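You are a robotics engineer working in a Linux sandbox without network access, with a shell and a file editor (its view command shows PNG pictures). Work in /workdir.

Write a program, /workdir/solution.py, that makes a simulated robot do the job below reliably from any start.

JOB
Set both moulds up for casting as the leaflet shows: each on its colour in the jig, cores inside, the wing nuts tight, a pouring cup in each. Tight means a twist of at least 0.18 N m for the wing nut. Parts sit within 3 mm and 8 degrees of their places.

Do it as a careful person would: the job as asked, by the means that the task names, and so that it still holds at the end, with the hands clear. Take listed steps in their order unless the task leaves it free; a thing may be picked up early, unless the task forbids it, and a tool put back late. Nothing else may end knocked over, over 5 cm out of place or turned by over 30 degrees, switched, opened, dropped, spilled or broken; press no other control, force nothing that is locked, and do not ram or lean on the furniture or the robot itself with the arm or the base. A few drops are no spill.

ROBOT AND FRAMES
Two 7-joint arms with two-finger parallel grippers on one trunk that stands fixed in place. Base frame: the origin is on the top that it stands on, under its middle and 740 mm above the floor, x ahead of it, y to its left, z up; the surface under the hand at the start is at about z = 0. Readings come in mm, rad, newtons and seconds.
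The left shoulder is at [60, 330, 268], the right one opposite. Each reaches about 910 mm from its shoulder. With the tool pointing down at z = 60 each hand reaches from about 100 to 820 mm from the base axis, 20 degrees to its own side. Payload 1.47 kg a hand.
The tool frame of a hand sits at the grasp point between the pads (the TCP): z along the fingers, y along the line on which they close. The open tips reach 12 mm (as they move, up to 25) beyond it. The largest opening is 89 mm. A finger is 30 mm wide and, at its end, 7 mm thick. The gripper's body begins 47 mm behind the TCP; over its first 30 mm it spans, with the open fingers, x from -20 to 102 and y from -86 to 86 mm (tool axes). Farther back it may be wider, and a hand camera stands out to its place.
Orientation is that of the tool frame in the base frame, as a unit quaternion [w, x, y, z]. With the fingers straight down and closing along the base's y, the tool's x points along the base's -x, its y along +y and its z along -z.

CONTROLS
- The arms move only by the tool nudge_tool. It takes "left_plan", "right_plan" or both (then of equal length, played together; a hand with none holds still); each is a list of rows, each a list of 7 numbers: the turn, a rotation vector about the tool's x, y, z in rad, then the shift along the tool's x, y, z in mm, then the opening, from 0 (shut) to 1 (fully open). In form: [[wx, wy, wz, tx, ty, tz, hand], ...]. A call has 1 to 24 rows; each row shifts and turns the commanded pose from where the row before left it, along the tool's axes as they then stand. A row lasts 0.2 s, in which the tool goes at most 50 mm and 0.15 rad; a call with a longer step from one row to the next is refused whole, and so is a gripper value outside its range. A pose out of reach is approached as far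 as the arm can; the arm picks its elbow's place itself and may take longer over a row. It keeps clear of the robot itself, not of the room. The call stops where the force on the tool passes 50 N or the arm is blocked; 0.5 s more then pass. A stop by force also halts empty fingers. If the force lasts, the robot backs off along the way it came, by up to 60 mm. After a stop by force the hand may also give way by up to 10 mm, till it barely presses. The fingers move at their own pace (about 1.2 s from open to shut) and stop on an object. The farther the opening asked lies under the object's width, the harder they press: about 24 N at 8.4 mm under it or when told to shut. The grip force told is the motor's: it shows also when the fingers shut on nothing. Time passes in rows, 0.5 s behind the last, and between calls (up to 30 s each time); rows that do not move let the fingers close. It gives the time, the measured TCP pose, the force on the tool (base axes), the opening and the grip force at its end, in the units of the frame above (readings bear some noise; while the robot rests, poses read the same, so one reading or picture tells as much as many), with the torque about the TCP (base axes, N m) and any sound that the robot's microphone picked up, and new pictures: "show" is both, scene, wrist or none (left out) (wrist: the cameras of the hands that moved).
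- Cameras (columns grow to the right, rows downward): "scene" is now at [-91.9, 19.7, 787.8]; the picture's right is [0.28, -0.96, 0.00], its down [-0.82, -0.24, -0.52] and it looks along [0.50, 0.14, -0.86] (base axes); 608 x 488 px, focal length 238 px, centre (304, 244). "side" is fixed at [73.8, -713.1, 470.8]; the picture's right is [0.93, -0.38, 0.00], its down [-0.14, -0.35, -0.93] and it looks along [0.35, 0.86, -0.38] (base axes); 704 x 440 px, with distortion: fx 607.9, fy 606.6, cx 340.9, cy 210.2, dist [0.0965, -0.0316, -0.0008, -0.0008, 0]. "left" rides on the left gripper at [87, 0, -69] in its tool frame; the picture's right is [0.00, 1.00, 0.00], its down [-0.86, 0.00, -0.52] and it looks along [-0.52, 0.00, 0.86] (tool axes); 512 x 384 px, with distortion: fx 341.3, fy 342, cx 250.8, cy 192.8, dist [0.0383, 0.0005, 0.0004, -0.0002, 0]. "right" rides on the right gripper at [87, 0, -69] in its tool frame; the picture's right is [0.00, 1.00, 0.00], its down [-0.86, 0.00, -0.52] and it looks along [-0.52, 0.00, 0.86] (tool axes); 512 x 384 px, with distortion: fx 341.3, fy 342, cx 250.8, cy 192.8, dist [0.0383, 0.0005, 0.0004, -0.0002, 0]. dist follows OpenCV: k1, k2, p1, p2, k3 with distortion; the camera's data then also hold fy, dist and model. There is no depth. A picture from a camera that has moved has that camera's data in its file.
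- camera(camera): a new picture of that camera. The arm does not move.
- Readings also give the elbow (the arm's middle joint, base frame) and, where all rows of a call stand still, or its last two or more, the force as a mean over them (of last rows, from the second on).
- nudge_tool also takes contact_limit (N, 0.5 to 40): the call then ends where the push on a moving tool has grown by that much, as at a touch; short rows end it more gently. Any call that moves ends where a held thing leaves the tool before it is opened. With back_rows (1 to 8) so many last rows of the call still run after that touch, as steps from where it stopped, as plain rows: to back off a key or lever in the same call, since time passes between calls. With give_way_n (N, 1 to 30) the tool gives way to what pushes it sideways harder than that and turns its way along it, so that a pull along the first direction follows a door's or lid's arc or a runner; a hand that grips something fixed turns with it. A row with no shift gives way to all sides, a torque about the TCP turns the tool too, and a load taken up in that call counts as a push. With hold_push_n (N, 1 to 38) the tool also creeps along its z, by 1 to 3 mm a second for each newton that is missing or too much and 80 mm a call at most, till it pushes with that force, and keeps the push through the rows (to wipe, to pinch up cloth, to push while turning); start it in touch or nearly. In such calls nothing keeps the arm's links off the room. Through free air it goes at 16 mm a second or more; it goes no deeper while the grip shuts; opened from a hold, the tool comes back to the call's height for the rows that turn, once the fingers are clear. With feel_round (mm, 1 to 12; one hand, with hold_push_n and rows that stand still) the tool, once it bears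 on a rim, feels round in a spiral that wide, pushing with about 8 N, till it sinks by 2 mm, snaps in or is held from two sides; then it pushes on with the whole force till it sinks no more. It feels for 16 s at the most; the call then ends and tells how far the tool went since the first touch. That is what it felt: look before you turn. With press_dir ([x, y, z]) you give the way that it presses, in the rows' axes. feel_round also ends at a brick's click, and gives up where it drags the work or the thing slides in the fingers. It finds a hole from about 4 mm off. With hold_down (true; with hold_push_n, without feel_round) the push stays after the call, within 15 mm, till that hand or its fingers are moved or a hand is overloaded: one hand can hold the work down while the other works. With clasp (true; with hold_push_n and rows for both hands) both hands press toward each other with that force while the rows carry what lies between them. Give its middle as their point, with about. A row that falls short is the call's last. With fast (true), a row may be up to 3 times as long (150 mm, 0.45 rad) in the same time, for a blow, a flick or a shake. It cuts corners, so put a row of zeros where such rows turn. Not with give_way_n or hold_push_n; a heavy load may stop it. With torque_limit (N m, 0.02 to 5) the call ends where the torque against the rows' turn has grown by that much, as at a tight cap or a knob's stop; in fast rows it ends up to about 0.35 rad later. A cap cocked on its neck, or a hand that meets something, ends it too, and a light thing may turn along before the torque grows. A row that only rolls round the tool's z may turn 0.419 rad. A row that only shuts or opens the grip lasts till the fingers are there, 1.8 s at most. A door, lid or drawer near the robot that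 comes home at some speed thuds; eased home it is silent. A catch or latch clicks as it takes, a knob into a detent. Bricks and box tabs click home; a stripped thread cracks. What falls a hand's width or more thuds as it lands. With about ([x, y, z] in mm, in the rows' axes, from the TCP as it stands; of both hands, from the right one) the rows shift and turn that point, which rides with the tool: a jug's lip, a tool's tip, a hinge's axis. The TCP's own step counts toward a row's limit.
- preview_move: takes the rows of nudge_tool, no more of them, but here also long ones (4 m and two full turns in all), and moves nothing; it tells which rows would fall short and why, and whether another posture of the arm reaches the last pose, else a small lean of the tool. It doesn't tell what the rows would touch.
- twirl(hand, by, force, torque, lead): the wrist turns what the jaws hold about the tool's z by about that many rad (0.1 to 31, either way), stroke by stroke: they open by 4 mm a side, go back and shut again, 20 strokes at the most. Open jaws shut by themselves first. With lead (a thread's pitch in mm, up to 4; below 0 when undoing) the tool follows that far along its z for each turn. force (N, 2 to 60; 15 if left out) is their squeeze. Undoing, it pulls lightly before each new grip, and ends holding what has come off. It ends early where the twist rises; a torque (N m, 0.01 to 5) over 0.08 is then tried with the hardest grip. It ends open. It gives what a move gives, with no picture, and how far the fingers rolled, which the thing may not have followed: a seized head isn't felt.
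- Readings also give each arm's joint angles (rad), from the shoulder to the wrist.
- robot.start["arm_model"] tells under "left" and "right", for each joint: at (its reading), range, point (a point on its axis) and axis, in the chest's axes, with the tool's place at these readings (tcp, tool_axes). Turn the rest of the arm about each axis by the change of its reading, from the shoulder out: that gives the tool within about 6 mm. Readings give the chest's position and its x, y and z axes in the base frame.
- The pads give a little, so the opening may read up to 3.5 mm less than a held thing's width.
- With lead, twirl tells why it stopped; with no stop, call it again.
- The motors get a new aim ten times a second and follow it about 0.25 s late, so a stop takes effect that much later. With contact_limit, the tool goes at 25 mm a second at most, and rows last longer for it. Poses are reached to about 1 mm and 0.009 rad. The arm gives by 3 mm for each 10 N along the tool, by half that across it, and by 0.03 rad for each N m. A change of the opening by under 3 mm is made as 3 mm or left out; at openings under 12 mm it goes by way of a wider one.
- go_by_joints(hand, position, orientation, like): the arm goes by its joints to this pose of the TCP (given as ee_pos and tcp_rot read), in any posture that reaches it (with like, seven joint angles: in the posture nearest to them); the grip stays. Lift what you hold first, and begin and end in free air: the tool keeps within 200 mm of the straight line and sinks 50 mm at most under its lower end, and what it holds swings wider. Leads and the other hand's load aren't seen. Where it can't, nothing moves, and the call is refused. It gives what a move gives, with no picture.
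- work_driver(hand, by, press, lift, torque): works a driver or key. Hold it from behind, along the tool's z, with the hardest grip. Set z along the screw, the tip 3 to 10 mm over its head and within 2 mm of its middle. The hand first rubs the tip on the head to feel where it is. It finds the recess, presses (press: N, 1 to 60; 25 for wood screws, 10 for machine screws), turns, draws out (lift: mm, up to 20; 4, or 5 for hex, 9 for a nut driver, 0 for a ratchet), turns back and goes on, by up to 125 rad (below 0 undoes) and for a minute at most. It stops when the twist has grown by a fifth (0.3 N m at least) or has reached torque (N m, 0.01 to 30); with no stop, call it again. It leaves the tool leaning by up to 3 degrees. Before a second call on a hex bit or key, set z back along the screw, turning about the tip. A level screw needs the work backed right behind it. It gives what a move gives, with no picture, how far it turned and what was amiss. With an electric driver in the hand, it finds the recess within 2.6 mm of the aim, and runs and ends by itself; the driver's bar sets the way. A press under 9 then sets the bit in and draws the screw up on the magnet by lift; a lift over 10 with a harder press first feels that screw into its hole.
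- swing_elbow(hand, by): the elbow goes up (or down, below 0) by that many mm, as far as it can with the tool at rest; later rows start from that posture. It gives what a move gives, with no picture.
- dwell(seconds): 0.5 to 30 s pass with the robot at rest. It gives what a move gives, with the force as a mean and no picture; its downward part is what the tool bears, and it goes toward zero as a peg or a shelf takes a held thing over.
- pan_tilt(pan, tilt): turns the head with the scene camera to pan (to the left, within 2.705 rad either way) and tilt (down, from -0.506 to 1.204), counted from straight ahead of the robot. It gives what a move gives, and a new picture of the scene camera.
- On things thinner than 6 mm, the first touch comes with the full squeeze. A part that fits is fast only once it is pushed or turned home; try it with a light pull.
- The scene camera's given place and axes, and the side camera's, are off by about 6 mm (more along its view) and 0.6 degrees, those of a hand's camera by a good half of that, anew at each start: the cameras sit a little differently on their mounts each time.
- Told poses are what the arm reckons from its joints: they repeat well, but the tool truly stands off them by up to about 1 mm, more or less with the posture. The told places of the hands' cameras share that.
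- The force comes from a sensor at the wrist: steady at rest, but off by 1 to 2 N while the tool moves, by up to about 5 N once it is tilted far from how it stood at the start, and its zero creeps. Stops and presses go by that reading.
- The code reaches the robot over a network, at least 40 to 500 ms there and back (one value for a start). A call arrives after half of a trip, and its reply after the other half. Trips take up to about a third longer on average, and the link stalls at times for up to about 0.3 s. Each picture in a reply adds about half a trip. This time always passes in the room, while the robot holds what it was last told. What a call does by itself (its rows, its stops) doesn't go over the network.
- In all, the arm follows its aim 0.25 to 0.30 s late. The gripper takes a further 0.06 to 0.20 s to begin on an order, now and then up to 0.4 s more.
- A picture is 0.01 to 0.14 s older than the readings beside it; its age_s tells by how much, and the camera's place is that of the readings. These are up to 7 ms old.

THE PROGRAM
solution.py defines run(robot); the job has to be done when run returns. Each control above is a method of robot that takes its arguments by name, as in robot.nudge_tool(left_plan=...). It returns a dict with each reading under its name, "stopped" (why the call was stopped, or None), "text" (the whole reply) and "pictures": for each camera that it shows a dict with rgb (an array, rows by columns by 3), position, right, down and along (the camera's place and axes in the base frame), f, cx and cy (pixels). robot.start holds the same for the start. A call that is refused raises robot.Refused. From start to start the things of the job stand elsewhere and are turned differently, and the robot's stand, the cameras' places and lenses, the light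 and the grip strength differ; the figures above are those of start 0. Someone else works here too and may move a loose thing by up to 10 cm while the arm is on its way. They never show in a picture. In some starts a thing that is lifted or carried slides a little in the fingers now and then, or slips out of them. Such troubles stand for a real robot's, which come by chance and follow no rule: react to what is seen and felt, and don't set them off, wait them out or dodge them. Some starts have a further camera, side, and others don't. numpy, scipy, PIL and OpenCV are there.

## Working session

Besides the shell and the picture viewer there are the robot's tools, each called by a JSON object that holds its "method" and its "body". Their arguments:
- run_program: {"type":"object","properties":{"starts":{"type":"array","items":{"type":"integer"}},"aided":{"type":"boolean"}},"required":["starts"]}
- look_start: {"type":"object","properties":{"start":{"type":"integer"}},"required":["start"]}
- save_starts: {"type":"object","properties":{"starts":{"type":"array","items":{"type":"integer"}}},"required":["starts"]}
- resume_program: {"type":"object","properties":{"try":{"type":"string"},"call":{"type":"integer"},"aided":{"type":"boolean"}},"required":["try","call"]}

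Start 0 reads:
time: 0.0
left_ee_pos: [376.1, 269.8, 352.0]
left_tcp_rot: [0.001, -0.002, 1.0, 0.001]
left_ft_force: [0.0, 0.0, 0.0]
left_wrist_torque: [0.0, 0.0, 0.0]
left_finger_gap: 88.8
left_grip_force: 0.1
left_joint angles: [1.248, -0.77, -0.679, 2.143, -0.456, 1.637, -2.449]
left_elbow: [35.9, 505.9, 507.1]
right_ee_pos: [451.9, -99.8, 271.7]
right_tcp_rot: [0.0, 0.0, 1.0, 0.0]
right_ft_force: [0.0, 0.0, 0.0]
right_wrist_torque: [0.0, 0.0, 0.0]
right_finger_gap: 88.8
right_grip_force: 0.0
right_joint angles: [0.536, -0.075, -0.005, 2.0, 0.0, 1.216, -2.611]
right_elbow: [86.1, -314.9, 563.9]
chest position: [0.0, -0.1, 268.0]
chest axes: [[1.0, 0.0004, 0.0], [-0.0004, 1.0, 0.0], [0.0, 0.0, 1.0]]
head pan, tilt: [0.283, 1.028]
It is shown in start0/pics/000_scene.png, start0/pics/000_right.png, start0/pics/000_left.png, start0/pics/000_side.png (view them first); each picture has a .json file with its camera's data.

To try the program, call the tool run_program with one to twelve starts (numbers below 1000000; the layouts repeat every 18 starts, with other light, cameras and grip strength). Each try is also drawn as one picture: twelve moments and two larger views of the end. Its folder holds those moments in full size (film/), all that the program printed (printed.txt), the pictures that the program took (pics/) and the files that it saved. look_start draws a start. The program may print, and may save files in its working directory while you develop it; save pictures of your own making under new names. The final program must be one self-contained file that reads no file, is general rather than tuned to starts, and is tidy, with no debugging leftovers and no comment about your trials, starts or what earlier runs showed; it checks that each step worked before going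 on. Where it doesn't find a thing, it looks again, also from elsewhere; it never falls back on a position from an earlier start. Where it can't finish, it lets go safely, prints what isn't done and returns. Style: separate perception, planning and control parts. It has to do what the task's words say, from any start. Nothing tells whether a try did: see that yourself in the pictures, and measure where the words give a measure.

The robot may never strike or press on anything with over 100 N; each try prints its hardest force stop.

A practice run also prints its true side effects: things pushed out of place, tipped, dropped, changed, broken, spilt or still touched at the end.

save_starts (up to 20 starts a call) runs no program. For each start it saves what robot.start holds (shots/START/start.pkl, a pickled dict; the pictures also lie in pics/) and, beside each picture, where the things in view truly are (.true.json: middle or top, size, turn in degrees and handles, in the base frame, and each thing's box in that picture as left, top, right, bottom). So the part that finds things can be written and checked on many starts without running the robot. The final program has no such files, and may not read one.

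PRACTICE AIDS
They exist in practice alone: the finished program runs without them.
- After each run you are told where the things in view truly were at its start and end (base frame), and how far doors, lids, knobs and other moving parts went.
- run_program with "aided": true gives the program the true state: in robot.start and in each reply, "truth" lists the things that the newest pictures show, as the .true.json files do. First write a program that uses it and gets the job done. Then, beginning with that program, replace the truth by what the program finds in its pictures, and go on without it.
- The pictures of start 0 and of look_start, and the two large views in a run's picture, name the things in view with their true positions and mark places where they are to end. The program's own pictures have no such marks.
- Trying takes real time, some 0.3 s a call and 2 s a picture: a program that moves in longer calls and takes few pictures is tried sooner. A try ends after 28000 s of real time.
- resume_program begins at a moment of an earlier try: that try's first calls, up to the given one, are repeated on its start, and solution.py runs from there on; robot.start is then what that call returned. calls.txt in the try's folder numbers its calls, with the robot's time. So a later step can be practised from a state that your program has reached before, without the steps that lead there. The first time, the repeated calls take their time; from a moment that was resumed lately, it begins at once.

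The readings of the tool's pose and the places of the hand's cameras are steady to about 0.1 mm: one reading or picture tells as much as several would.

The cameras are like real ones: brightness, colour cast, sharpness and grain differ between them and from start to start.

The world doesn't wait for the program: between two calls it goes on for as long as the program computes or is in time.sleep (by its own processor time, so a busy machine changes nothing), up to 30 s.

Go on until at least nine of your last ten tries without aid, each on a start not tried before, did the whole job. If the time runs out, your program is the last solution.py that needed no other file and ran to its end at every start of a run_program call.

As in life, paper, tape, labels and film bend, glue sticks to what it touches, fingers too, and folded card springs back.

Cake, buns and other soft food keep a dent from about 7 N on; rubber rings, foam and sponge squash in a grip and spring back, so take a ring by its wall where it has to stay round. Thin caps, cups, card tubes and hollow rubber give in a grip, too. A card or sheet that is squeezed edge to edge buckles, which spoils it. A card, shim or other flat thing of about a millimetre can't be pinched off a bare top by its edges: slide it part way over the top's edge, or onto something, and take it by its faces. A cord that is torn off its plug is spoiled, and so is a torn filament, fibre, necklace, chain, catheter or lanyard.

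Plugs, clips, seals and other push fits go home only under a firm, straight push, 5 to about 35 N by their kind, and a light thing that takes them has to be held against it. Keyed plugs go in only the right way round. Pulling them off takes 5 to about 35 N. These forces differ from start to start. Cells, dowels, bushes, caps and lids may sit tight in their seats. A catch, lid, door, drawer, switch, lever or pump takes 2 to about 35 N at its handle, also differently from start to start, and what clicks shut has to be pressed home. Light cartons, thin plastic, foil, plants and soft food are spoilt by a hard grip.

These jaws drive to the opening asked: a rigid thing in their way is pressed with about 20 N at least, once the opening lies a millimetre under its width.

```bash
cd /workdir; ls -laR . | head -50; for f in start0/pics/*.json; do echo $f; cat $f; echo; done; nproc; free -g; python3 -c "import cv2, scipy, numpy; print(cv2.__version__, scipy.__version__, numpy.__version__)"
```

```text
.:
total 16
drwxr-xr-x  4 agent agent 4096 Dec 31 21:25 .
drwxr-xr-x 22 root  root  4096 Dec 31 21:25 ..
drwxr-xr-x  2 agent agent 4096 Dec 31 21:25 pics
drwxr-xr-x  3 agent agent 4096 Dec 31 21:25 start0

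./pics:
total 8
drwxr-xr-x 2 agent agent 4096 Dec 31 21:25 .
drwxr-xr-x 4 agent agent 4096 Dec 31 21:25 ..

./start0:
total 12
drwxr-xr-x 3 agent agent 4096 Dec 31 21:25 .
drwxr-xr-x 4 agent agent 4096 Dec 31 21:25 ..
drwxr-xr-x 2 agent agent 4096 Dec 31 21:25 pics

./start0/pics:
total 1392
drwxr-xr-x 2 agent agent   4096 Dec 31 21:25 .
drwxr-xr-x 3 agent agent   4096 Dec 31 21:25 ..
-rw-r--r-- 1 agent agent    268 Jan  1  1970 000_left.json
-rw-r--r-- 1 agent agent 257928 Jan  1  1970 000_left.png
-rw-r--r-- 1 agent agent    268 Jan  1  1970 000_right.json
-rw-r--r-- 1 agent agent 265858 Jan  1  1970 000_right.png
-rw-r--r-- 1 agent agent    193 Jan  1  1970 000_scene.json
-rw-r--r-- 1 agent agent 404732 Jan  1  1970 000_scene.png
-rw-r--r-- 1 agent agent    274 Jan  1  1970 000_side.json
-rw-r--r-- 1 agent agent 470151 Jan  1  1970 000_side.png
start0/pics/000_left.json
{"position": [288.7, 269.3, 421.3], "right": [-0.0009, 1.0, 0.0015], "down": [0.8549, -0.0, 0.5188], "along": [0.5188, 0.0017, -0.8549], "f": 341.3, "cx": 250.8, "cy": 192.8, "fy": 342.0, "dist": [0.0383, 0.0005, 0.0004, -0.0002, 0], "model": "radial", "age_s": 0.052}
start0/pics/000_right.json
{"position": [365.3, -99.7, 341.1], "right": [0.0013, 1.0, 0.0008], "down": [0.8553, -0.0015, 0.5181], "along": [0.5181, -0.0, -0.8553], "f": 341.3, "cx": 250.8, "cy": 192.8, "fy": 342.0, "dist": [0.0383, 0.0005, 0.0004, -0.0002, 0], "model": "radial", "age_s": 0.028}
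start0/pics/000_scene.json
{"position": [-91.9, 19.7, 787.8], "right": [0.2794, -0.9602, 0.0], "down": [-0.8225, -0.2393, -0.516], "along": [0.4955, 0.1442, -0.8566], "f": 238.0, "cx": 304.0, "cy": 244.0, "age_s": 0.048}
start0/pics/000_side.json
{"position": [73.8, -713.1, 470.8], "right": [0.9263, -0.3768, 0.0], "down": [-0.1419, -0.3489, -0.9264], "along": [0.3491, 0.8581, -0.3766], "f": 607.9, "cx": 340.9, "cy": 210.2, "fy": 606.6, "dist": [0.0965, -0.0316, -0.0008, -0.0008, 0], "model": "radial", "age_s": 0.06}
2
               total        used        free      shared  buff/cache   available
Mem:               3           0           3           0           0           3
Swap:              0           0           0
4.12.0 1.16.1 2.3.5
```

View /workdir/start0/pics/000_scene.png

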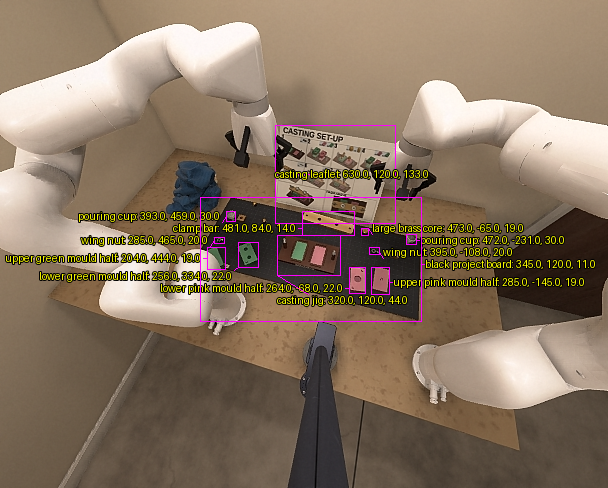

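View /workdir/start0/pics/000_right.png

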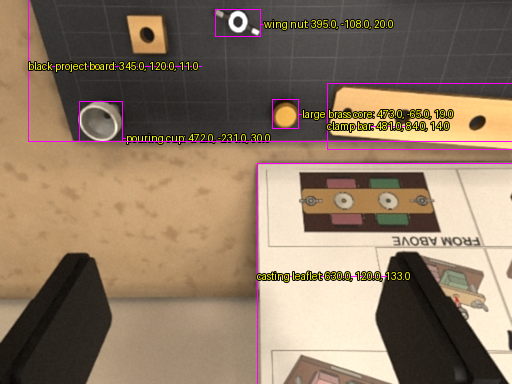

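View /workdir/start0/pics/000_left.png

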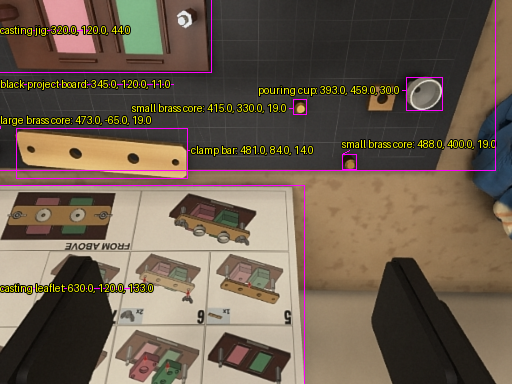

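View /workdir/start0/pics/000_side.png

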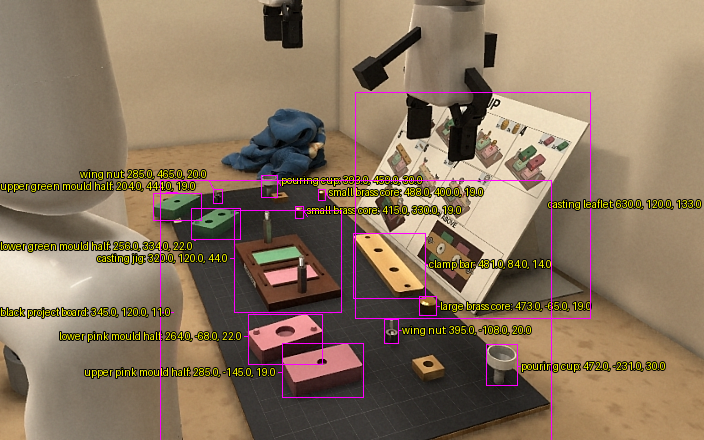

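{"method": "save_starts", "body": {"starts": [0,1,2,3,4,5,6,7,8,9,10,11,12,13,14,15,16,17]}}

```text
shots/0: start.pkl, pics/000_scene.true.json, pics/000_right.true.json, pics/000_left.true.json, pics/000_side.true.json
shots/1: start.pkl, pics/000_scene.true.json, pics/000_right.true.json, pics/000_left.true.json, pics/000_side.true.json
shots/2: start.pkl, pics/000_scene.true.json, pics/000_right.true.json, pics/000_left.true.json, pics/000_side.true.json
shots/3: start.pkl, pics/000_scene.true.json, pics/000_right.true.json, pics/000_left.true.json, pics/000_side.true.json
shots/4: start.pkl, pics/000_scene.true.json, pics/000_right.true.json, pics/000_left.true.json, pics/000_side.true.json
shots/5: start.pkl, pics/000_scene.true.json, pics/000_right.true.json, pics/000_left.true.json, pics/000_side.true.json
shots/6: start.pkl, pics/000_scene.true.json, pics/000_right.true.json, pics/000_left.true.json, pics/000_side.true.json
shots/7: start.pkl, pics/000_scene.true.json, pics/000_right.true.json, pics/000_left.true.json, pics/000_side.true.json
shots/8: start.pkl, pics/000_scene.true.json, pics/000_right.true.json, pics/000_left.true.json, pics/000_side.true.json
shots/9: start.pkl, pics/000_scene.true.json, pics/000_right.true.json, pics/000_left.true.json, pics/000_side.true.json
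shots/10: start.pkl, pics/000_scene.true.json, pics/000_right.true.json, pics/000_left.true.json, pics/000_side.true.json
shots/11: start.pkl, pics/000_scene.true.json, pics/000_right.true.json, pics/000_left.true.json, pics/000_side.true.json
shots/12: start.pkl, pics/000_scene.true.json, pics/000_right.true.json, pics/000_left.true.json, pics/000_side.true.json
shots/13: start.pkl, pics/000_scene.true.json, pics/000_right.true.json, pics/000_left.true.json, pics/000_side.true.json
shots/14: start.pkl, pics/000_scene.true.json, pics/000_right.true.json, pics/000_left.true.json, pics/000_side.true.json
shots/15: start.pkl, pics/000_scene.true.json, pics/000_right.true.json, pics/000_left.true.json, pics/000_side.true.json
shots/16: start.pkl, pics/000_scene.true.json, pics/000_right.true.json, pics/000_left.true.json, pics/000_side.true.json
shots/17: start.pkl, pics/000_scene.true.json, pics/000_right.true.json, pics/000_left.true.json, pics/000_side.true.json
```

```bash
cd /workdir; ls shots/0 shots/0/pics; cat shots/0/pics/000_side.true.json; echo; python3 -c "
import pickle
d=pickle.load(open('shots/0/start.pkl','rb'))
for k,v in d.items():
    if k=='pictures':
        for c,p in v.items(): print(c,{a:(b if a!='rgb' else b.shape) for a,b in p.items()})
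    else: print(k,':',v)
"
```

```text
shots/0:
pics
start.pkl

shots/0/pics:
000_left.json
000_left.png
000_left.true.json
000_right.json
000_right.png
000_right.true.json
000_scene.json
000_scene.png
000_scene.true.json
000_side.json
000_side.png
000_side.true.json
{"time_s": 0.0, "things": [{"name": "lower green mould half", "centre": [256.0, 334.0, 22.0], "size": [48.0, 84.0, 25.0], "yaw": -48.0, "tilt": 0, "foot_top_z": [9.0, 34.0], "box": [191, 208, 240, 239]}, {"name": "upper green mould half", "centre": [204.0, 444.0, 19.0], "size": [48.0, 84.0, 20.0], "yaw": 134.0, "tilt": 0, "foot_top_z": [9.0, 29.0], "box": [153, 193, 201, 220]}, {"name": "small brass core", "centre": [415.0, 330.0, 19.0], "size": [14.0, 14.0, 19.0], "yaw": -169.0, "tilt": 0, "foot_top_z": [9.0, 28.0], "box": [295, 206, 303, 218]}, {"name": "small brass core", "centre": [488.0, 400.0, 19.0], "size": [14.0, 14.0, 19.0], "yaw": -24.0, "tilt": 0, "foot_top_z": [9.0, 28.0], "box": [318, 189, 325, 200]}, {"name": "lower pink mould half", "centre": [264.0, -68.0, 22.0], "size": [48.0, 84.0, 25.0], "yaw": -82.0, "tilt": 0, "foot_top_z": [9.0, 34.0], "box": [248, 314, 322, 364]}, {"name": "upper pink mould half", "centre": [285.0, -145.0, 19.0], "size": [48.0, 84.0, 20.0], "yaw": -90.0, "tilt": 0, "foot_top_z": [9.0, 29.0], "box": [282, 343, 363, 397]}, {"name": "large brass core", "centre": [473.0, -65.0, 19.0], "size": [24.0, 24.0, 19.0], "yaw": -32.0, "tilt": 0, "foot_top_z": [9.0, 28.0], "box": [419, 296, 436, 315]}, {"name": "clamp bar", "centre": [481.0, 84.0, 14.0], "size": [208.0, 46.0, 10.0], "yaw": 85.0, "tilt": 0, "foot_top_z": [9.0, 19.0], "box": [353, 233, 425, 298]}, {"name": "pouring cup", "centre": [393.0, 459.0, 30.0], "size": [32.0, 32.0, 41.0], "yaw": -25.0, "tilt": 0, "foot_top_z":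 [9.0, 50.0], "box": [261, 175, 277, 197]}, {"name": "pouring cup", "centre": [472.0, -231.0, 30.0], "size": [32.0, 32.0, 41.0], "yaw": 106.0, "tilt": 0, "foot_top_z": [9.0, 50.0], "box": [486, 344, 517, 385]}, {"name": "wing nut", "centre": [285.0, 465.0, 20.0], "size": [38.0, 18.0, 21.0], "yaw": -90.0, "tilt": 0, "foot_top_z": [9.0, 30.0], "box": [213, 189, 222, 203]}, {"name": "wing nut", "centre": [395.0, -108.0, 20.0], "size": [38.0, 18.0, 21.0], "yaw": 66.0, "tilt": 0, "foot_top_z": [9.0, 30.0], "box": [384, 319, 398, 343]}, {"name": "casting leaflet", "centre": [630.0, 120.0, 133.0], "size": [420.0, 193.0, 265.0], "yaw": -90.0, "tilt": 0, "foot_top_z": [0.0, 265.0], "box": [355, 92, 590, 318]}, {"name": "casting jig", "centre": [320.0, 120.0, 44.0], "size": [210.0, 110.0, 71.0], "yaw": -90.0, "tilt": 0, "foot_top_z": [9.0, 80.0], "box": [234, 210, 341, 312]}, {"name": "black project board", "centre": [345.0, 120.0, 11.0], "size": [800.0, 320.0, 21.0], "yaw": -90.0, "tilt": 0, "foot_top_z": [0.0, 21.0], "box": [160, 180, 551, 445]}]}
stopped : None
text : time: 0.0
left_ee_pos: [376.1, 269.8, 352.0]
left_tcp_rot: [0.001, -0.002, 1.0, 0.001]
left_ft_force: [0.0, 0.0, 0.0]
left_wrist_torque: [0.0, 0.0, 0.0]
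left_finger_gap: 88.8
left_grip_force: 0.1
left_joint angles: [1.248, -0.77, -0.679, 2.143, -0.456, 1.637, -2.449]
left_elbow: [35.9, 505.9, 507.1]
right_ee_pos: [451.9, -99.8, 271.7]
right_tcp_rot: [0.0, 0.0, 1.0, 0.0]
right_ft_force: [0.0, 0.0, 0.0]
right_wrist_torque: [0.0, 0.0, 0.0]
right_finger_gap: 88.8
right_grip_force: 0.0
right_joint angles: [0.536, -0.075, -0.005, 2.0, 0.0, 1.216, -2.611]
right_elbow: [86.1, -314.9, 563.9]
chest position: [0.0, -0.1, 268.0]
chest axes: [[1.0, 0.0004, 0.0], [-0.0004, 1.0, 0.0], [0.0, 0.0, 1.0]]
head pan, tilt: [0.283, 1.028]
time : 0.0
left_ee_pos : [376.1, 269.8, 352.0]
left_tcp_rot : [0.001, -0.002, 1.0, 0.001]
left_ft_force : [0.0, 0.0, 0.0]
left_wrist_torque : [0.0, 0.0, 0.0]
left_finger_gap : 88.8
left_grip_force : 0.1
left_joint angles : [1.248, -0.77, -0.679, 2.143, -0.456, 1.637, -2.449]
left_elbow : [35.9, 505.9, 507.1]
right_ee_pos : [451.9, -99.8, 271.7]
right_tcp_rot : [0.0, 0.0, 1.0, 0.0]
right_ft_force : [0.0, 0.0, 0.0]
right_wrist_torque : [0.0, 0.0, 0.0]
right_finger_gap : 88.8
right_grip_force : 0.0
right_joint angles : [0.536, -0.075, -0.005, 2.0, 0.0, 1.216, -2.611]
right_elbow : [86.1, -314.9, 563.9]
chest position : [0.0, -0.1, 268.0]
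chest axes : [[1.0, 0.0004, 0.0], [-0.0004, 1.0, 0.0], [0.0, 0.0, 1.0]]
head pan, tilt : [0.283, 1.028]
scene {'position': array([-91.9,  19.7, 787.8]), 'right': array([ 0.2794, -0.9602,  0.    ]), 'down': array([-0.8225, -0.2393, -0.516 ]), 'along': array([ 0.4955,  0.1442, -0.8566]), 'f': 238.0, 'cx': 304.0, 'cy': 244.0, 'age_s': 0.048, 'rgb': (488, 608, 3)}
right {'position': array([365.3, -99.7, 341.1]), 'right': array([1.3e-03, 1.0e+00, 8.0e-04]), 'down': array([ 0.8553, -0.0015,  0.5181]), 'along': array([ 0.5181, -0.    , -0.8553]), 'f': 341.3, 'cx': 250.8, 'cy': 192.8, 'fy': 342.0, 'dist': array([ 0.0383,  0.0005,  0.0004, -0.0002,  0.    ]), 'model': 'radial', 'age_s': 0.028, 'rgb': (384, 512, 3)}
left {'position': array([288.7, 269.3, 421.3]), 'right': array([-9.0e-04,  1.0e+00,  1.5e-03]), 'down': array([ 0.8549, -0.    ,  0.5188]), 'along': array([ 0.5188,  0.0017, -0.8549]), 'f': 341.3, 'cx': 250.8, 'cy': 192.8, 'fy': 342.0, 'dist': array([ 0.0383,  0.0005,  0.0004, -0.0002,  0.    ]), 'model': 'radial', 'age_s': 0.052, 'rgb': (384, 512, 3)}
side {'position': array([  73.8, -713.1,  470.8]), 'right': array([ 0.9263, -0.3768,  0.    ]), 'down': array([-0.1419, -0.3489, -0.9264]), 'along': array([ 0.3491,  0.8581, -0.3766]), 'f': 607.9, 'cx': 340.9, 'cy': 210.2, 'fy': 606.6, 'dist': array([ 0.0965, -0.0316, -0.0008, -0.0008,  0.    ]), 'model': 'radial', 'age_s': 0.06, 'rgb': (440, 704, 3)}
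arm_model : {'left': {'at': [1.24808, -0.77021, -0.67928, 2.14309, -0.45571, 1.63764, -2.44905], 'range': [[-3.05433, 3.05433], [-2.02458, 2.05949], [-3.05433, 3.05433], [-0.05236, 3.15905], [-3.05433, 3.05433], [-1.65806, 3.10669], [-3.05433, 3.05433]], 'point': [[60.0, 330.0, 0.0], [60.0, 330.0, 0.0], [-4.7, 523.5, 210.3], [35.9, 506.1, 238.8], [317.4, 317.7, 331.1], [317.4, 317.7, 331.1], [376.1, 269.4, 234.1]], 'axis': [[0.0, 0.0, -1.0], [0.9484, 0.3172, 0.0], [0.2209, -0.6603, -0.7178], [0.5949, 0.6744, -0.4374], [-0.7693, 0.6353, -0.0667], [0.6367, 0.7711, 0.0019], [-0.0011, -0.0016, 1.0]], 'slides': [False, False, False, False, False, False, False], 'tcp': [376.3, 269.7, 84.3], 'tool_axes': [[-1.0, -0.0024, -0.0011], [-0.0024, 1.0, 0.0016], [0.0011, 0.0016, -1.0]]}, 'right': {'at': [0.53582, -0.07575, -0.00524, 1.99997, 0.00035, 1.21702, -2.61101], 'range': [[-3.05433, 3.05433], [-2.02458, 2.05949], [-3.05433, 3.05433], [-0.05236, 3.15905], [-3.05433, 3.05433], [-1.65806, 3.10669], [-3.05433, 3.05433]], 'point': [[60.0, -330.0, 0.0], [60.0, -330.0, 0.0], [40.9, -341.3, 292.2], [86.1, -314.8, 296.2], [386.3, -138.6, 250.3], [386.3, -138.6, 250.3], [451.9, -100.1, 153.4]], 'axis': [[0.0, 0.0, 1.0], [-0.5106, 0.8598, 0.0], [-0.0651, -0.0386, 0.9971], [-0.5061, 0.8624, 0.0004], [0.8091, 0.475, -0.3461], [-0.5061, 0.8625, 0.0006], [0.0, 0.0007, -1.0]], 'slides': [False, False, False, False, False, False, False], 'tcp': [451.9, -100.0, 3.6], 'tool_axes': [[-1.0, -0.0001, 0.0], [-0.0001, 1.0, 0.0007], [0.0, 0.0007, -1.0]]}}
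```

```bash
cd /workdir; cat > truth.py <<'E'
import json,glob,sys
def things(s):
    out={}
    for f in glob.glob(f'shots/{s}/pics/*.true.json'):
        for t in json.load(open(f))['things']:
            out[(t['name'],tuple(t['centre']))]=t
    return sorted(out.values(),key=lambda t:t['name'])
if __name__=='__main__':
    import pickle
    for s in sys.argv[1:]:
        d=pickle.load(open(f'shots/{s}/start.pkl','rb'))
        print('==',s,list(d['pictures']),d['left_ee_pos'],d['right_ee_pos'],d['head pan, tilt'],d['chest position'])
        for t in things(s): print('  ',t['name'],t['centre'],t['size'],t['yaw'],t['foot_top_z'], {k:v for k,v in t.items() if k not in('name','centre','size','yaw','foot_top_z','box','tilt')})
E
python3 truth.py 0 1 2 3 4 5 6 7 8 | cut -c1-200
```

```text
== 0 ['scene', 'right', 'left', 'side'] [376.1, 269.8, 352.0] [451.9, -99.8, 271.7] [0.283, 1.028] [0.0, -0.1, 268.0]
   black project board [345.0, 120.0, 11.0] [800.0, 320.0, 21.0] -90.0 [0.0, 21.0] {}
   casting jig [320.0, 120.0, 44.0] [210.0, 110.0, 71.0] -90.0 [9.0, 80.0] {}
   casting leaflet [630.0, 120.0, 133.0] [420.0, 193.0, 265.0] -90.0 [0.0, 265.0] {}
   clamp bar [481.0, 84.0, 14.0] [208.0, 46.0, 10.0] 85.0 [9.0, 19.0] {}
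   large brass core [473.0, -65.0, 19.0] [24.0, 24.0, 19.0] -32.0 [9.0, 28.0] {}
   lower green mould half [256.0, 334.0, 22.0] [48.0, 84.0, 25.0] -48.0 [9.0, 34.0] {}
   lower pink mould half [264.0, -68.0, 22.0] [48.0, 84.0, 25.0] -82.0 [9.0, 34.0] {}
   pouring cup [393.0, 459.0, 30.0] [32.0, 32.0, 41.0] -25.0 [9.0, 50.0] {}
   pouring cup [472.0, -231.0, 30.0] [32.0, 32.0, 41.0] 106.0 [9.0, 50.0] {}
   small brass core [415.0, 330.0, 19.0] [14.0, 14.0, 19.0] -169.0 [9.0, 28.0] {}
   small brass core [488.0, 400.0, 19.0] [14.0, 14.0, 19.0] -24.0 [9.0, 28.0] {}
   upper green mould half [204.0, 444.0, 19.0] [48.0, 84.0, 20.0] 134.0 [9.0, 29.0] {}
   upper pink mould half [285.0, -145.0, 19.0] [48.0, 84.0, 20.0] -90.0 [9.0, 29.0] {}
   wing nut [285.0, 465.0, 20.0] [38.0, 18.0, 21.0] -90.0 [9.0, 30.0] {}
   wing nut [395.0, -108.0, 20.0] [38.0, 18.0, 21.0] 66.0 [9.0, 30.0] {}
== 1 ['scene', 'right', 'left', 'side'] [383.2, 77.7, 341.8] [471.0, -430.2, 261.6] [-0.079, 1.119] [0.1, -0.0, 268.0]
   black project board [295.0, -30.0, 11.0] [800.0, 320.0, 21.0] -90.0 [0.0, 21.0] {}
   casting jig [270.0, -30.0, 44.0] [210.0, 110.0, 71.0] -90.0 [9.0, 80.0] {}
   casting leaflet [580.0, -30.0, 133.0] [420.0, 193.0, 265.0] -90.0 [0.0, 265.0] {}
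   clamp bar [395.0, -30.0, 14.0] [208.0, 46.0, 10.0] -90.0 [9.0, 19.0] {}
   large brass core [420.0, -361.0, 19.0] [24.0, 24.0, 19.0] -147.0 [9.0, 28.0] {}
   lower green mould half [154.0, 183.0, 22.0] [48.0, 84.0, 25.0] -1.0 [9.0, 34.0] {}
   lower pink mould half [235.0, -205.0, 22.0] [48.0, 84.0, 25.0] -90.0 [9.0, 34.0] {}
   pouring cup [278.0, 391.0, 12.0] [32.0, 32.0, 41.0] 167.0 [-16.0, 40.0] {}
   pouring cup [329.0, -265.0, 30.0] [32.0, 32.0, 41.0] -36.0 [9.0, 50.0] {}
   small brass core [347.0, 253.0, 19.0] [14.0, 14.0, 19.0] -172.0 [9.0, 28.0] {}
   small brass core [472.0, 38.0, 7.0] [14.0, 14.0, 19.0] 93.0 [-3.0, 17.0] {}
   upper green mould half [216.0, 307.0, 19.0] [48.0, 84.0, 20.0] 86.0 [9.0, 29.0] {}
   upper pink mould half [227.0, -287.0, 19.0] [48.0, 84.0, 20.0] 61.0 [9.0, 29.0] {}
   wing nut [144.0, 266.0, 20.0] [38.0, 18.0, 21.0] 68.0 [9.0, 30.0] {}
   wing nut [203.0, -448.0, 7.0] [38.0, 18.0, 21.0] -35.0 [-6.0, 21.0] {}
== 2 ['scene', 'right', 'left', 'side'] [417.5, 200.1, 354.4] [429.9, -171.5, 283.9] [0.251, 1.061] [-0.0, -0.2, 268.0]
   black project board [345.0, 120.0, 11.0] [800.0, 320.0, 21.0] -90.0 [0.0, 21.0] {}
   casting jig [320.0, 120.0, 44.0] [210.0, 110.0, 71.0] -90.0 [9.0, 80.0] {}
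   casting leaflet [626.0, 119.0, 133.0] [420.0, 193.0, 265.0] -88.0 [0.0, 265.0] {}
   clamp bar [445.0, 120.0, 14.0] [208.0, 46.0, 10.0] -90.0 [9.0, 19.0] {}
   large brass core [288.0, -299.0, 12.0] [24.0, 24.0, 19.0] -2.0 [-2.0, 26.0] {}
   lower green mould half [213.0, 327.0, 22.0] [48.0, 84.0, 25.0] -45.0 [9.0, 34.0] {}
   lower pink mould half [285.0, -55.0, 22.0] [48.0, 84.0, 25.0] -90.0 [9.0, 34.0] {}
   pouring cup [412.0, 475.0, 30.0] [32.0, 32.0, 41.0] 126.0 [9.0, 50.0] {}
   pouring cup [493.0, -216.0, 30.0] [32.0, 32.0, 41.0] 150.0 [9.0, 50.0] {}
   small brass core [496.0, 112.0, 19.0] [14.0, 14.0, 19.0] -36.0 [9.0, 28.0] {}
   small brass core [395.0, 224.0, 19.0] [14.0, 14.0, 19.0] -96.0 [9.0, 28.0] {}
   upper green mould half [270.0, 460.0, 19.0] [48.0, 84.0, 20.0] 13.0 [9.0, 29.0] {}
   upper pink mould half [285.0, -145.0, 19.0] [48.0, 84.0, 20.0] -90.0 [9.0, 29.0] {}
   wing nut [319.0, -206.0, 20.0] [38.0, 18.0, 21.0] -52.0 [9.0, 30.0] {}
== 3 ['scene', 'right', 'left', 'side'] [419.7, 195.1, 299.3] [447.3, -118.6, 260.1] [0.26, 1.019] [0.0, 0.0, 268.0]
   black project board [345.0, 120.0, 11.0] [800.0, 320.0, 21.0] -90.0 [0.0, 21.0] {}
   casting jig [320.0, 120.0, 44.0] [210.0, 110.0, 71.0] -90.0 [9.0, 80.0] {}
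   casting leaflet [630.0, 120.0, 133.0] [420.0, 193.0, 265.0] -90.0 [0.0, 265.0] {}
   clamp bar [462.0, 285.0, 14.0] [208.0, 46.0, 10.0] -107.0 [9.0, 19.0] {}
   large brass core [414.0, -89.0, 19.0] [24.0, 24.0, 19.0] 96.0 [9.0, 28.0] {}
   lower green mould half [248.0, 277.0, 22.0] [48.0, 84.0, 25.0] -107.0 [9.0, 34.0] {}
   lower pink mould half [285.0, -55.0, 22.0] [48.0, 84.0, 25.0] -90.0 [9.0, 34.0] {}
   pouring cup [499.0, 425.0, 30.0] [32.0, 32.0, 41.0] -152.0 [9.0, 50.0] {}
   pouring cup [298.0, -210.0, 30.0] [32.0, 32.0, 41.0] 136.0 [9.0, 50.0] {}
   small brass core [426.0, 120.0, 19.0] [14.0, 14.0, 19.0] -21.0 [9.0, 28.0] {}
   small brass core [457.0, 89.0, 19.0] [14.0, 14.0, 19.0] -29.0 [9.0, 28.0] {}
   upper green mould half [209.0, 392.0, 19.0] [48.0, 84.0, 20.0] 28.0 [9.0, 29.0] {}
   upper pink mould half [285.0, -145.0, 19.0] [48.0, 84.0, 20.0] -90.0 [9.0, 29.0] {}
   wing nut [289.0, 438.0, 20.0] [38.0, 18.0, 21.0] -141.0 [9.0, 30.0] {}
   wing nut [371.0, -247.0, 20.0] [38.0, 18.0, 21.0] -154.0 [9.0, 30.0] {}
== 4 ['scene', 'right', 'left', 'side'] [372.5, 120.5, 303.7] [340.6, -193.1, 356.0] [0.063, 1.068] [-0.1, -0.0, 268.2]
   black project board [345.0, 20.0, 11.0] [800.0, 320.0, 21.0] -90.0 [0.0, 21.0] {}
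   casting jig [320.0, 20.0, 44.0] [210.0, 110.0, 71.0] -90.0 [9.0, 80.0] {}
   casting leaflet [625.0, 34.0, 133.0] [420.0, 193.0, 265.0] -91.0 [0.0, 265.0] {}
   clamp bar [477.0, 83.0, 14.0] [208.0, 46.0, 10.0] -85.0 [9.0, 19.0] {}
   large brass core [434.0, -236.0, 19.0] [24.0, 24.0, 19.0] 105.0 [9.0, 28.0] {}
   lower green mould half [233.0, 186.0, 22.0] [48.0, 84.0, 25.0] -11.0 [9.0, 34.0] {}
   lower pink mould half [254.0, -134.0, 22.0] [48.0, 84.0, 25.0] -70.0 [9.0, 34.0] {}
   pouring cup [397.0, 348.0, 30.0] [32.0, 32.0, 41.0] 83.0 [9.0, 50.0] {}
   pouring cup [383.0, -309.0, 30.0] [32.0, 32.0, 41.0] 170.0 [9.0, 50.0] {}
   small brass core [427.0, -67.0, 19.0] [14.0, 14.0, 19.0] 167.0 [9.0, 28.0] {}
   small brass core [309.0, 232.0, 19.0] [14.0, 14.0, 19.0] -76.0 [9.0, 28.0] {}
   upper green mould half [191.0, 295.0, 19.0] [48.0, 84.0, 20.0] -84.0 [9.0, 29.0] {}
   upper pink mould half [285.0, -245.0, 19.0] [48.0, 84.0, 20.0] -90.0 [9.0, 29.0] {}
   wing nut [193.0, 370.0, 20.0] [38.0, 18.0, 21.0] 5.0 [9.0, 30.0] {}
   wing nut [284.0, -355.0, 20.0] [38.0, 18.0, 21.0] -73.0 [9.0, 30.0] {}
== 5 ['scene', 'right', 'left', 'side'] [356.1, 163.0, 325.3] [381.8, -85.6, 353.7] [0.218, 1.051] [0.0, 0.2, 268.1]
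   black project board [345.0, 70.0, 11.0] [800.0, 320.0, 21.0] -90.0 [0.0, 21.0] {}
   casting jig [320.0, 70.0, 44.0] [210.0, 110.0, 71.0] -90.0 [9.0, 80.0] {}
   casting leaflet [621.0, -24.0, 133.0] [420.0, 193.0, 265.0] -91.0 [0.0, 265.0] {}
   clamp bar [445.0, 70.0, 14.0] [208.0, 46.0, 10.0] -90.0 [9.0, 19.0] {}
   large brass core [489.0, -138.0, 19.0] [24.0, 24.0, 19.0] -13.0 [9.0, 28.0] {}
   lower green mould half [206.0, 267.0, 22.0] [48.0, 84.0, 25.0] 81.0 [9.0, 34.0] {}
   lower pink mould half [243.0, -117.0, 22.0] [48.0, 84.0, 25.0] 116.0 [9.0, 34.0] {}
   pouring cup [464.0, 449.0, 30.0] [32.0, 32.0, 41.0] 130.0 [9.0, 50.0] {}
   pouring cup [373.0, -194.0, 30.0] [32.0, 32.0, 41.0] 14.0 [9.0, 50.0] {}
   small brass core [457.0, 263.0, 19.0] [14.0, 14.0, 19.0] 37.0 [9.0, 28.0] {}
   small brass core [410.0, 197.0, 19.0] [14.0, 14.0, 19.0] 161.0 [9.0, 28.0] {}
   upper green mould half [217.0, 407.0, 19.0] [48.0, 84.0, 20.0] 45.0 [9.0, 29.0] {}
   upper pink mould half [260.0, -241.0, 19.0] [48.0, 84.0, 20.0] 155.0 [9.0, 29.0] {}
   wing nut [285.0, 415.0, 20.0] [38.0, 18.0, 21.0] -90.0 [9.0, 30.0] {}
   wing nut [410.0, -295.0, 20.0] [38.0, 18.0, 21.0] 60.0 [9.0, 30.0] {}
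== 6 ['scene', 'right', 'left', 'side'] [370.4, 126.6, 356.4] [425.4, -181.9, 288.1] [-0.021, 1.08] [0.1, 0.0, 267.8]
   black project board [345.0, 20.0, 11.0] [800.0, 320.0, 21.0] -90.0 [0.0, 21.0] {}
   casting jig [320.0, 20.0, 44.0] [210.0, 110.0, 71.0] -90.0 [9.0, 80.0] {}
   casting leaflet [623.0, 43.0, 133.0] [420.0, 193.0, 265.0] -90.0 [0.0, 265.0] {}
   clamp bar [445.0, 20.0, 14.0] [208.0, 46.0, 10.0] -90.0 [9.0, 19.0] {}
   large brass core [495.0, -231.0, 19.0] [24.0, 24.0, 19.0] -73.0 [9.0, 28.0] {}
   lower green mould half [209.0, 173.0, 22.0] [48.0, 84.0, 25.0] -80.0 [9.0, 34.0] {}
   lower pink mould half [258.0, -155.0, 22.0] [48.0, 84.0, 25.0] -113.0 [9.0, 34.0] {}
   pouring cup [357.0, 395.0, 30.0] [32.0, 32.0, 41.0] 145.0 [9.0, 50.0] {}
   pouring cup [359.0, -169.0, 30.0] [32.0, 32.0, 41.0] -107.0 [9.0, 50.0] {}
   small brass core [443.0, 202.0, 19.0] [14.0, 14.0, 19.0] -30.0 [9.0, 28.0] {}
   small brass core [502.0, 192.0, 19.0] [14.0, 14.0, 19.0] -170.0 [9.0, 28.0] {}
   upper green mould half [285.0, 285.0, 19.0] [48.0, 84.0, 20.0] -90.0 [9.0, 29.0] {}
   upper pink mould half [273.0, -293.0, 19.0] [48.0, 84.0, 20.0] -116.0 [9.0, 29.0] {}
   wing nut [206.0, 339.0, 20.0] [38.0, 18.0, 21.0] -153.0 [9.0, 30.0] {}
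   wing nut [434.0, -258.0, 20.0] [38.0, 18.0, 21.0] 143.0 [9.0, 30.0] {}
== 7 ['scene', 'right', 'left', 'side'] [382.9, 83.0, 306.7] [541.1, -322.5, 260.2] [-0.154, 1.11] [-0.1, 0.0, 267.9]
   black project board [295.0, -30.0, 11.0] [800.0, 320.0, 21.0] -90.0 [0.0, 21.0] {}
   casting jig [270.0, -30.0, 44.0] [210.0, 110.0, 71.0] -90.0 [9.0, 80.0] {}
   casting leaflet [580.0, -30.0, 133.0] [420.0, 193.0, 265.0] -90.0 [0.0, 265.0] {}
   clamp bar [395.0, -30.0, 14.0] [208.0, 46.0, 10.0] -90.0 [9.0, 19.0] {}
   large brass core [405.0, -347.0, 19.0] [24.0, 24.0, 19.0] 91.0 [9.0, 28.0] {}
   lower green mould half [143.0, 149.0, 22.0] [48.0, 84.0, 25.0] -62.0 [9.0, 34.0] {}
   lower pink mould half [193.0, -197.0, 22.0] [48.0, 84.0, 25.0] 28.0 [9.0, 34.0] {}
   pouring cup [368.0, 302.0, 30.0] [32.0, 32.0, 41.0] -23.0 [9.0, 50.0] {}
   pouring cup [446.0, -196.0, 30.0] [32.0, 32.0, 41.0] 27.0 [9.0, 50.0] {}
   small brass core [412.0, 228.0, 19.0] [14.0, 14.0, 19.0] -20.0 [9.0, 28.0] {}
   small brass core [385.0, 125.0, 19.0] [14.0, 14.0, 19.0] -20.0 [9.0, 28.0] {}
   upper green mould half [165.0, 254.0, 19.0] [48.0, 84.0, 20.0] -134.0 [9.0, 29.0] {}
   upper pink mould half [235.0, -295.0, 19.0] [48.0, 84.0, 20.0] -90.0 [9.0, 29.0] {}
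   wing nut [235.0, 315.0, 20.0] [38.0, 18.0, 21.0] -90.0 [9.0, 30.0] {}
   wing nut [371.0, -408.0, 20.0] [38.0, 18.0, 21.0] -143.0 [9.0, 30.0] {}
== 8 ['scene', 'right', 'left', 'side'] [431.5, 167.1, 290.7] [374.3, -115.5, 336.0] [0.225, 1.068] [0.0, -0.1, 268.1]
   black project board [345.0, 120.0, 11.0] [800.0, 320.0, 21.0] -90.0 [0.0, 21.0] {}
   casting jig [320.0, 120.0, 44.0] [210.0, 110.0, 71.0] -90.0 [9.0, 80.0] {}
   casting leaflet [630.0, 120.0, 133.0] [420.0, 193.0, 265.0] -90.0 [0.0, 265.0] {}
   clamp bar [445.0, 120.0, 14.0] [208.0, 46.0, 10.0] -90.0 [9.0, 19.0] {}
   large brass core [358.0, -217.0, 19.0] [24.0, 24.0, 19.0] -162.0 [9.0, 28.0] {}
   lower green mould half [199.0, 39.0, 22.0] [48.0, 84.0, 25.0] 65.0 [9.0, 34.0] {}
   lower pink mould half [285.0, -55.0, 22.0] [48.0, 84.0, 25.0] -90.0 [9.0, 34.0] {}
   pouring cup [352.0, 516.0, 30.0] [32.0, 32.0, 41.0] -159.0 [9.0, 50.0] {}
   pouring cup [504.0, -189.0, 30.0] [32.0, 32.0, 41.0] -28.0 [9.0, 50.0] {}
   small brass core [494.0, 332.0, 19.0] [14.0, 14.0, 19.0] -108.0 [9.0, 28.0] {}
   small brass core [389.0, 269.0, 19.0] [14.0, 14.0, 19.0] -65.0 [9.0, 28.0] {}
   upper green mould half [229.0, 392.0, 19.0] [48.0, 84.0, 20.0] -109.0 [9.0, 29.0] {}
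   upper pink mould half [285.0, -145.0, 19.0] [48.0, 84.0, 20.0] -90.0 [9.0, 29.0] {}
   wing nut [285.0, 465.0, 20.0] [38.0, 18.0, 21.0] -90.0 [9.0, 30.0] {}
   wing nut [478.0, -100.0, 20.0] [38.0, 18.0, 21.0] 111.0 [9.0, 30.0] {}
```

```bash
cd /workdir; python3 -c "
import pickle,cv2,numpy as np
ims=[]
for s in range(18):
    d=pickle.load(open(f'shots/{s}/start.pkl','rb'))
    im=d['pictures']['scene']['rgb'][:,:,::-1]
    ims.append(im[100:360,130:490])
rows=[np.hstack(ims[i*4:i*4+4]) for i in range(4)]
cv2.imwrite('m1.png',np.vstack(rows))
"
```

```text
(no output)
```

View /workdir/m1.png

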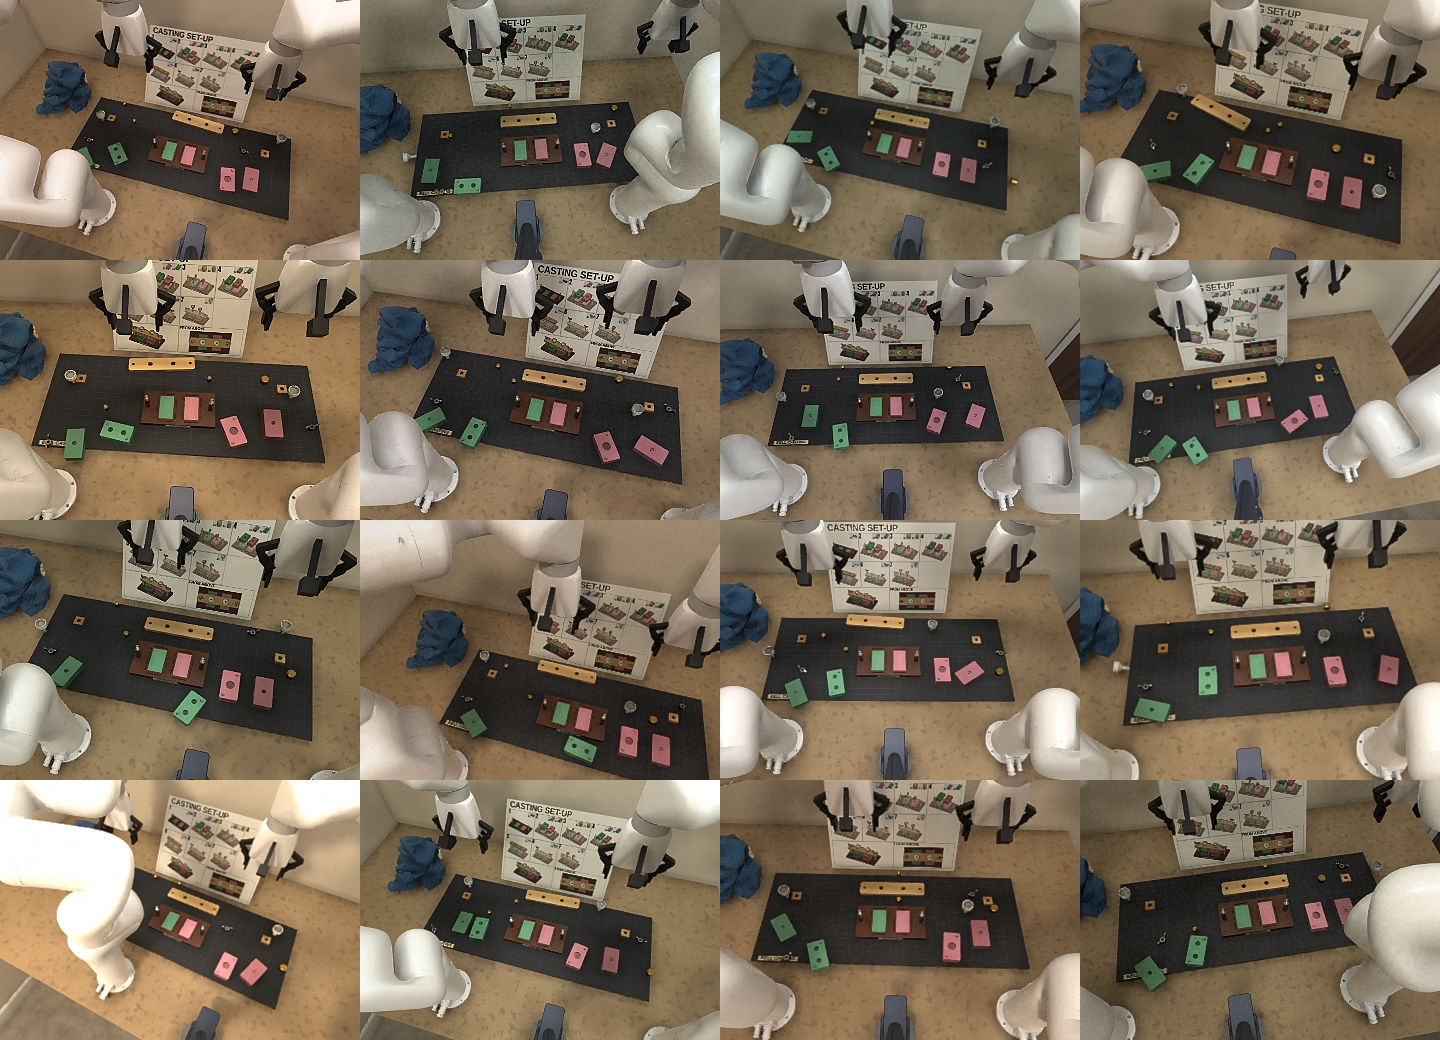

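```bash
cd /workdir; python3 -c "
from truth import things
import pickle
for s in range(18):
    T=things(s)
    d=pickle.load(open(f'shots/{s}/start.pkl','rb'))
    j=[t for t in T if t['name']=='casting jig'][0]
    l=[t for t in T if t['name']=='casting leaflet'][0]
    b=[t for t in T if t['name']=='clamp bar'][0]
    print(s,len(T),list(d['pictures']),'jig',j['centre'],j['yaw'],'leaf',l['centre'],l['yaw'],'bar',b['centre'],b['yaw'],d['left_ee_pos'],d['right_ee_pos'])
    for t in T:
        if t['tilt']!=0 or (t['foot_top_z'][0]!=9 and t['name'] not in ('casting leaflet','black project board')): print('     ',t)
"
```

```text
0 15 ['scene', 'right', 'left', 'side'] jig [320.0, 120.0, 44.0] -90.0 leaf [630.0, 120.0, 133.0] -90.0 bar [481.0, 84.0, 14.0] 85.0 [376.1, 269.8, 352.0] [451.9, -99.8, 271.7]
1 15 ['scene', 'right', 'left', 'side'] jig [270.0, -30.0, 44.0] -90.0 leaf [580.0, -30.0, 133.0] -90.0 bar [395.0, -30.0, 14.0] -90.0 [383.2, 77.7, 341.8] [471.0, -430.2, 261.6]
      {'name': 'pouring cup', 'centre': [278.0, 391.0, 12.0], 'size': [32.0, 32.0, 41.0], 'yaw': 167.0, 'tilt': 70, 'foot_top_z': [-16.0, 40.0]}
      {'name': 'small brass core', 'centre': [472.0, 38.0, 7.0], 'size': [14.0, 14.0, 19.0], 'yaw': 93.0, 'tilt': 90, 'foot_top_z': [-3.0, 17.0], 'box': [214, 139, 226, 156]}
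      {'name': 'wing nut', 'centre': [203.0, -448.0, 7.0], 'size': [38.0, 18.0, 21.0], 'yaw': -35.0, 'tilt': 98, 'foot_top_z': [-6.0, 21.0]}
2 14 ['scene', 'right', 'left', 'side'] jig [320.0, 120.0, 44.0] -90.0 leaf [626.0, 119.0, 133.0] -88.0 bar [445.0, 120.0, 14.0] -90.0 [417.5, 200.1, 354.4] [429.9, -171.5, 283.9]
      {'name': 'large brass core', 'centre': [288.0, -299.0, 12.0], 'size': [24.0, 24.0, 19.0], 'yaw': -2.0, 'tilt': 90, 'foot_top_z': [-2.0, 26.0]}
3 15 ['scene', 'right', 'left', 'side'] jig [320.0, 120.0, 44.0] -90.0 leaf [630.0, 120.0, 133.0] -90.0 bar [462.0, 285.0, 14.0] -107.0 [419.7, 195.1, 299.3] [447.3, -118.6, 260.1]
4 15 ['scene', 'right', 'left', 'side'] jig [320.0, 20.0, 44.0] -90.0 leaf [625.0, 34.0, 133.0] -91.0 bar [477.0, 83.0, 14.0] -85.0 [372.5, 120.5, 303.7] [340.6, -193.1, 356.0]
5 15 ['scene', 'right', 'left', 'side'] jig [320.0, 70.0, 44.0] -90.0 leaf [621.0, -24.0, 133.0] -91.0 bar [445.0, 70.0, 14.0] -90.0 [356.1, 163.0, 325.3] [381.8, -85.6, 353.7]
6 15 ['scene', 'right', 'left', 'side'] jig [320.0, 20.0, 44.0] -90.0 leaf [623.0, 43.0, 133.0] -90.0 bar [445.0, 20.0, 14.0] -90.0 [370.4, 126.6, 356.4] [425.4, -181.9, 288.1]
7 15 ['scene', 'right', 'left', 'side'] jig [270.0, -30.0, 44.0] -90.0 leaf [580.0, -30.0, 133.0] -90.0 bar [395.0, -30.0, 14.0] -90.0 [382.9, 83.0, 306.7] [541.1, -322.5, 260.2]
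8 15 ['scene', 'right', 'left', 'side'] jig [320.0, 120.0, 44.0] -90.0 leaf [630.0, 120.0, 133.0] -90.0 bar [445.0, 120.0, 14.0] -90.0 [431.5, 167.1, 290.7] [374.3, -115.5, 336.0]
9 15 ['scene', 'right', 'left', 'side'] jig [320.0, 20.0, 44.0] -90.0 leaf [630.0, 20.0, 133.0] -90.0 bar [489.0, 74.0, 14.0] 89.0 [375.9, 110.3, 348.5] [421.7, -190.7, 282.8]
10 15 ['scene', 'right', 'left', 'side'] jig [320.0, 20.0, 44.0] -90.0 leaf [630.0, 20.0, 133.0] -90.0 bar [484.0, 71.0, 14.0] -95.0 [419.3, 196.0, 292.7] [476.7, -280.3, 250.3]
11 16 ['scene', 'right', 'left', 'side'] jig [320.0, -80.0, 44.0] -90.0 leaf [630.0, -80.0, 133.0] -90.0 bar [445.0, -80.0, 14.0] -90.0 [445.2, 125.2, 278.0] [391.2, -246.3, 327.7]Traceback (most recent call last):
  File "<string>", line 12, in <module>
    if t['tilt']!=0 or (t['foot_top_z'][0]!=9 and t['name'] not in ('casting leaflet','black project board')): print('     ',t)
       ~^^^^^^^^
KeyError: 'tilt'
```

{"method": "look_start", "body": {"start": 1}}

```text
time: 0.0
left_ee_pos: [383.2, 77.7, 341.8]
left_tcp_rot: [0.0, 0.001, 1.0, 0.0]
left_ft_force: [0.0, 0.0, 0.0]
left_wrist_torque: [0.0, 0.0, 0.0]
left_finger_gap: 88.8
left_grip_force: 0.2
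left_joint angles: [0.695, -0.232, -0.028, 1.958, -0.007, 1.415, -2.473]
left_elbow: [48.0, 342.1, 565.2]
right_ee_pos: [471.0, -430.2, 261.6]
right_tcp_rot: [0.0, -0.001, 1.0, 0.0]
right_ft_force: [0.0, 0.0, 0.0]
right_wrist_torque: [0.0, 0.0, 0.0]
right_finger_gap: 88.8
right_grip_force: 0.1
right_joint angles: [-1.1, -0.255, 0.785, 2.129, 0.192, 1.201, 2.74]
right_elbow: [75.9, -279.0, 561.0]
chest position: [0.1, -0.0, 268.0]
chest axes: [[1.0, 0.0004, 0.0], [-0.0004, 1.0, 0.0], [0.0, 0.0, 1.0]]
head pan, tilt: [-0.079, 1.119]
pictures: runs/002_start1/pics/000_scene.png, runs/002_start1/pics/000_right.png, runs/002_start1/pics/000_left.png, runs/002_start1/pics/000_side.png
```

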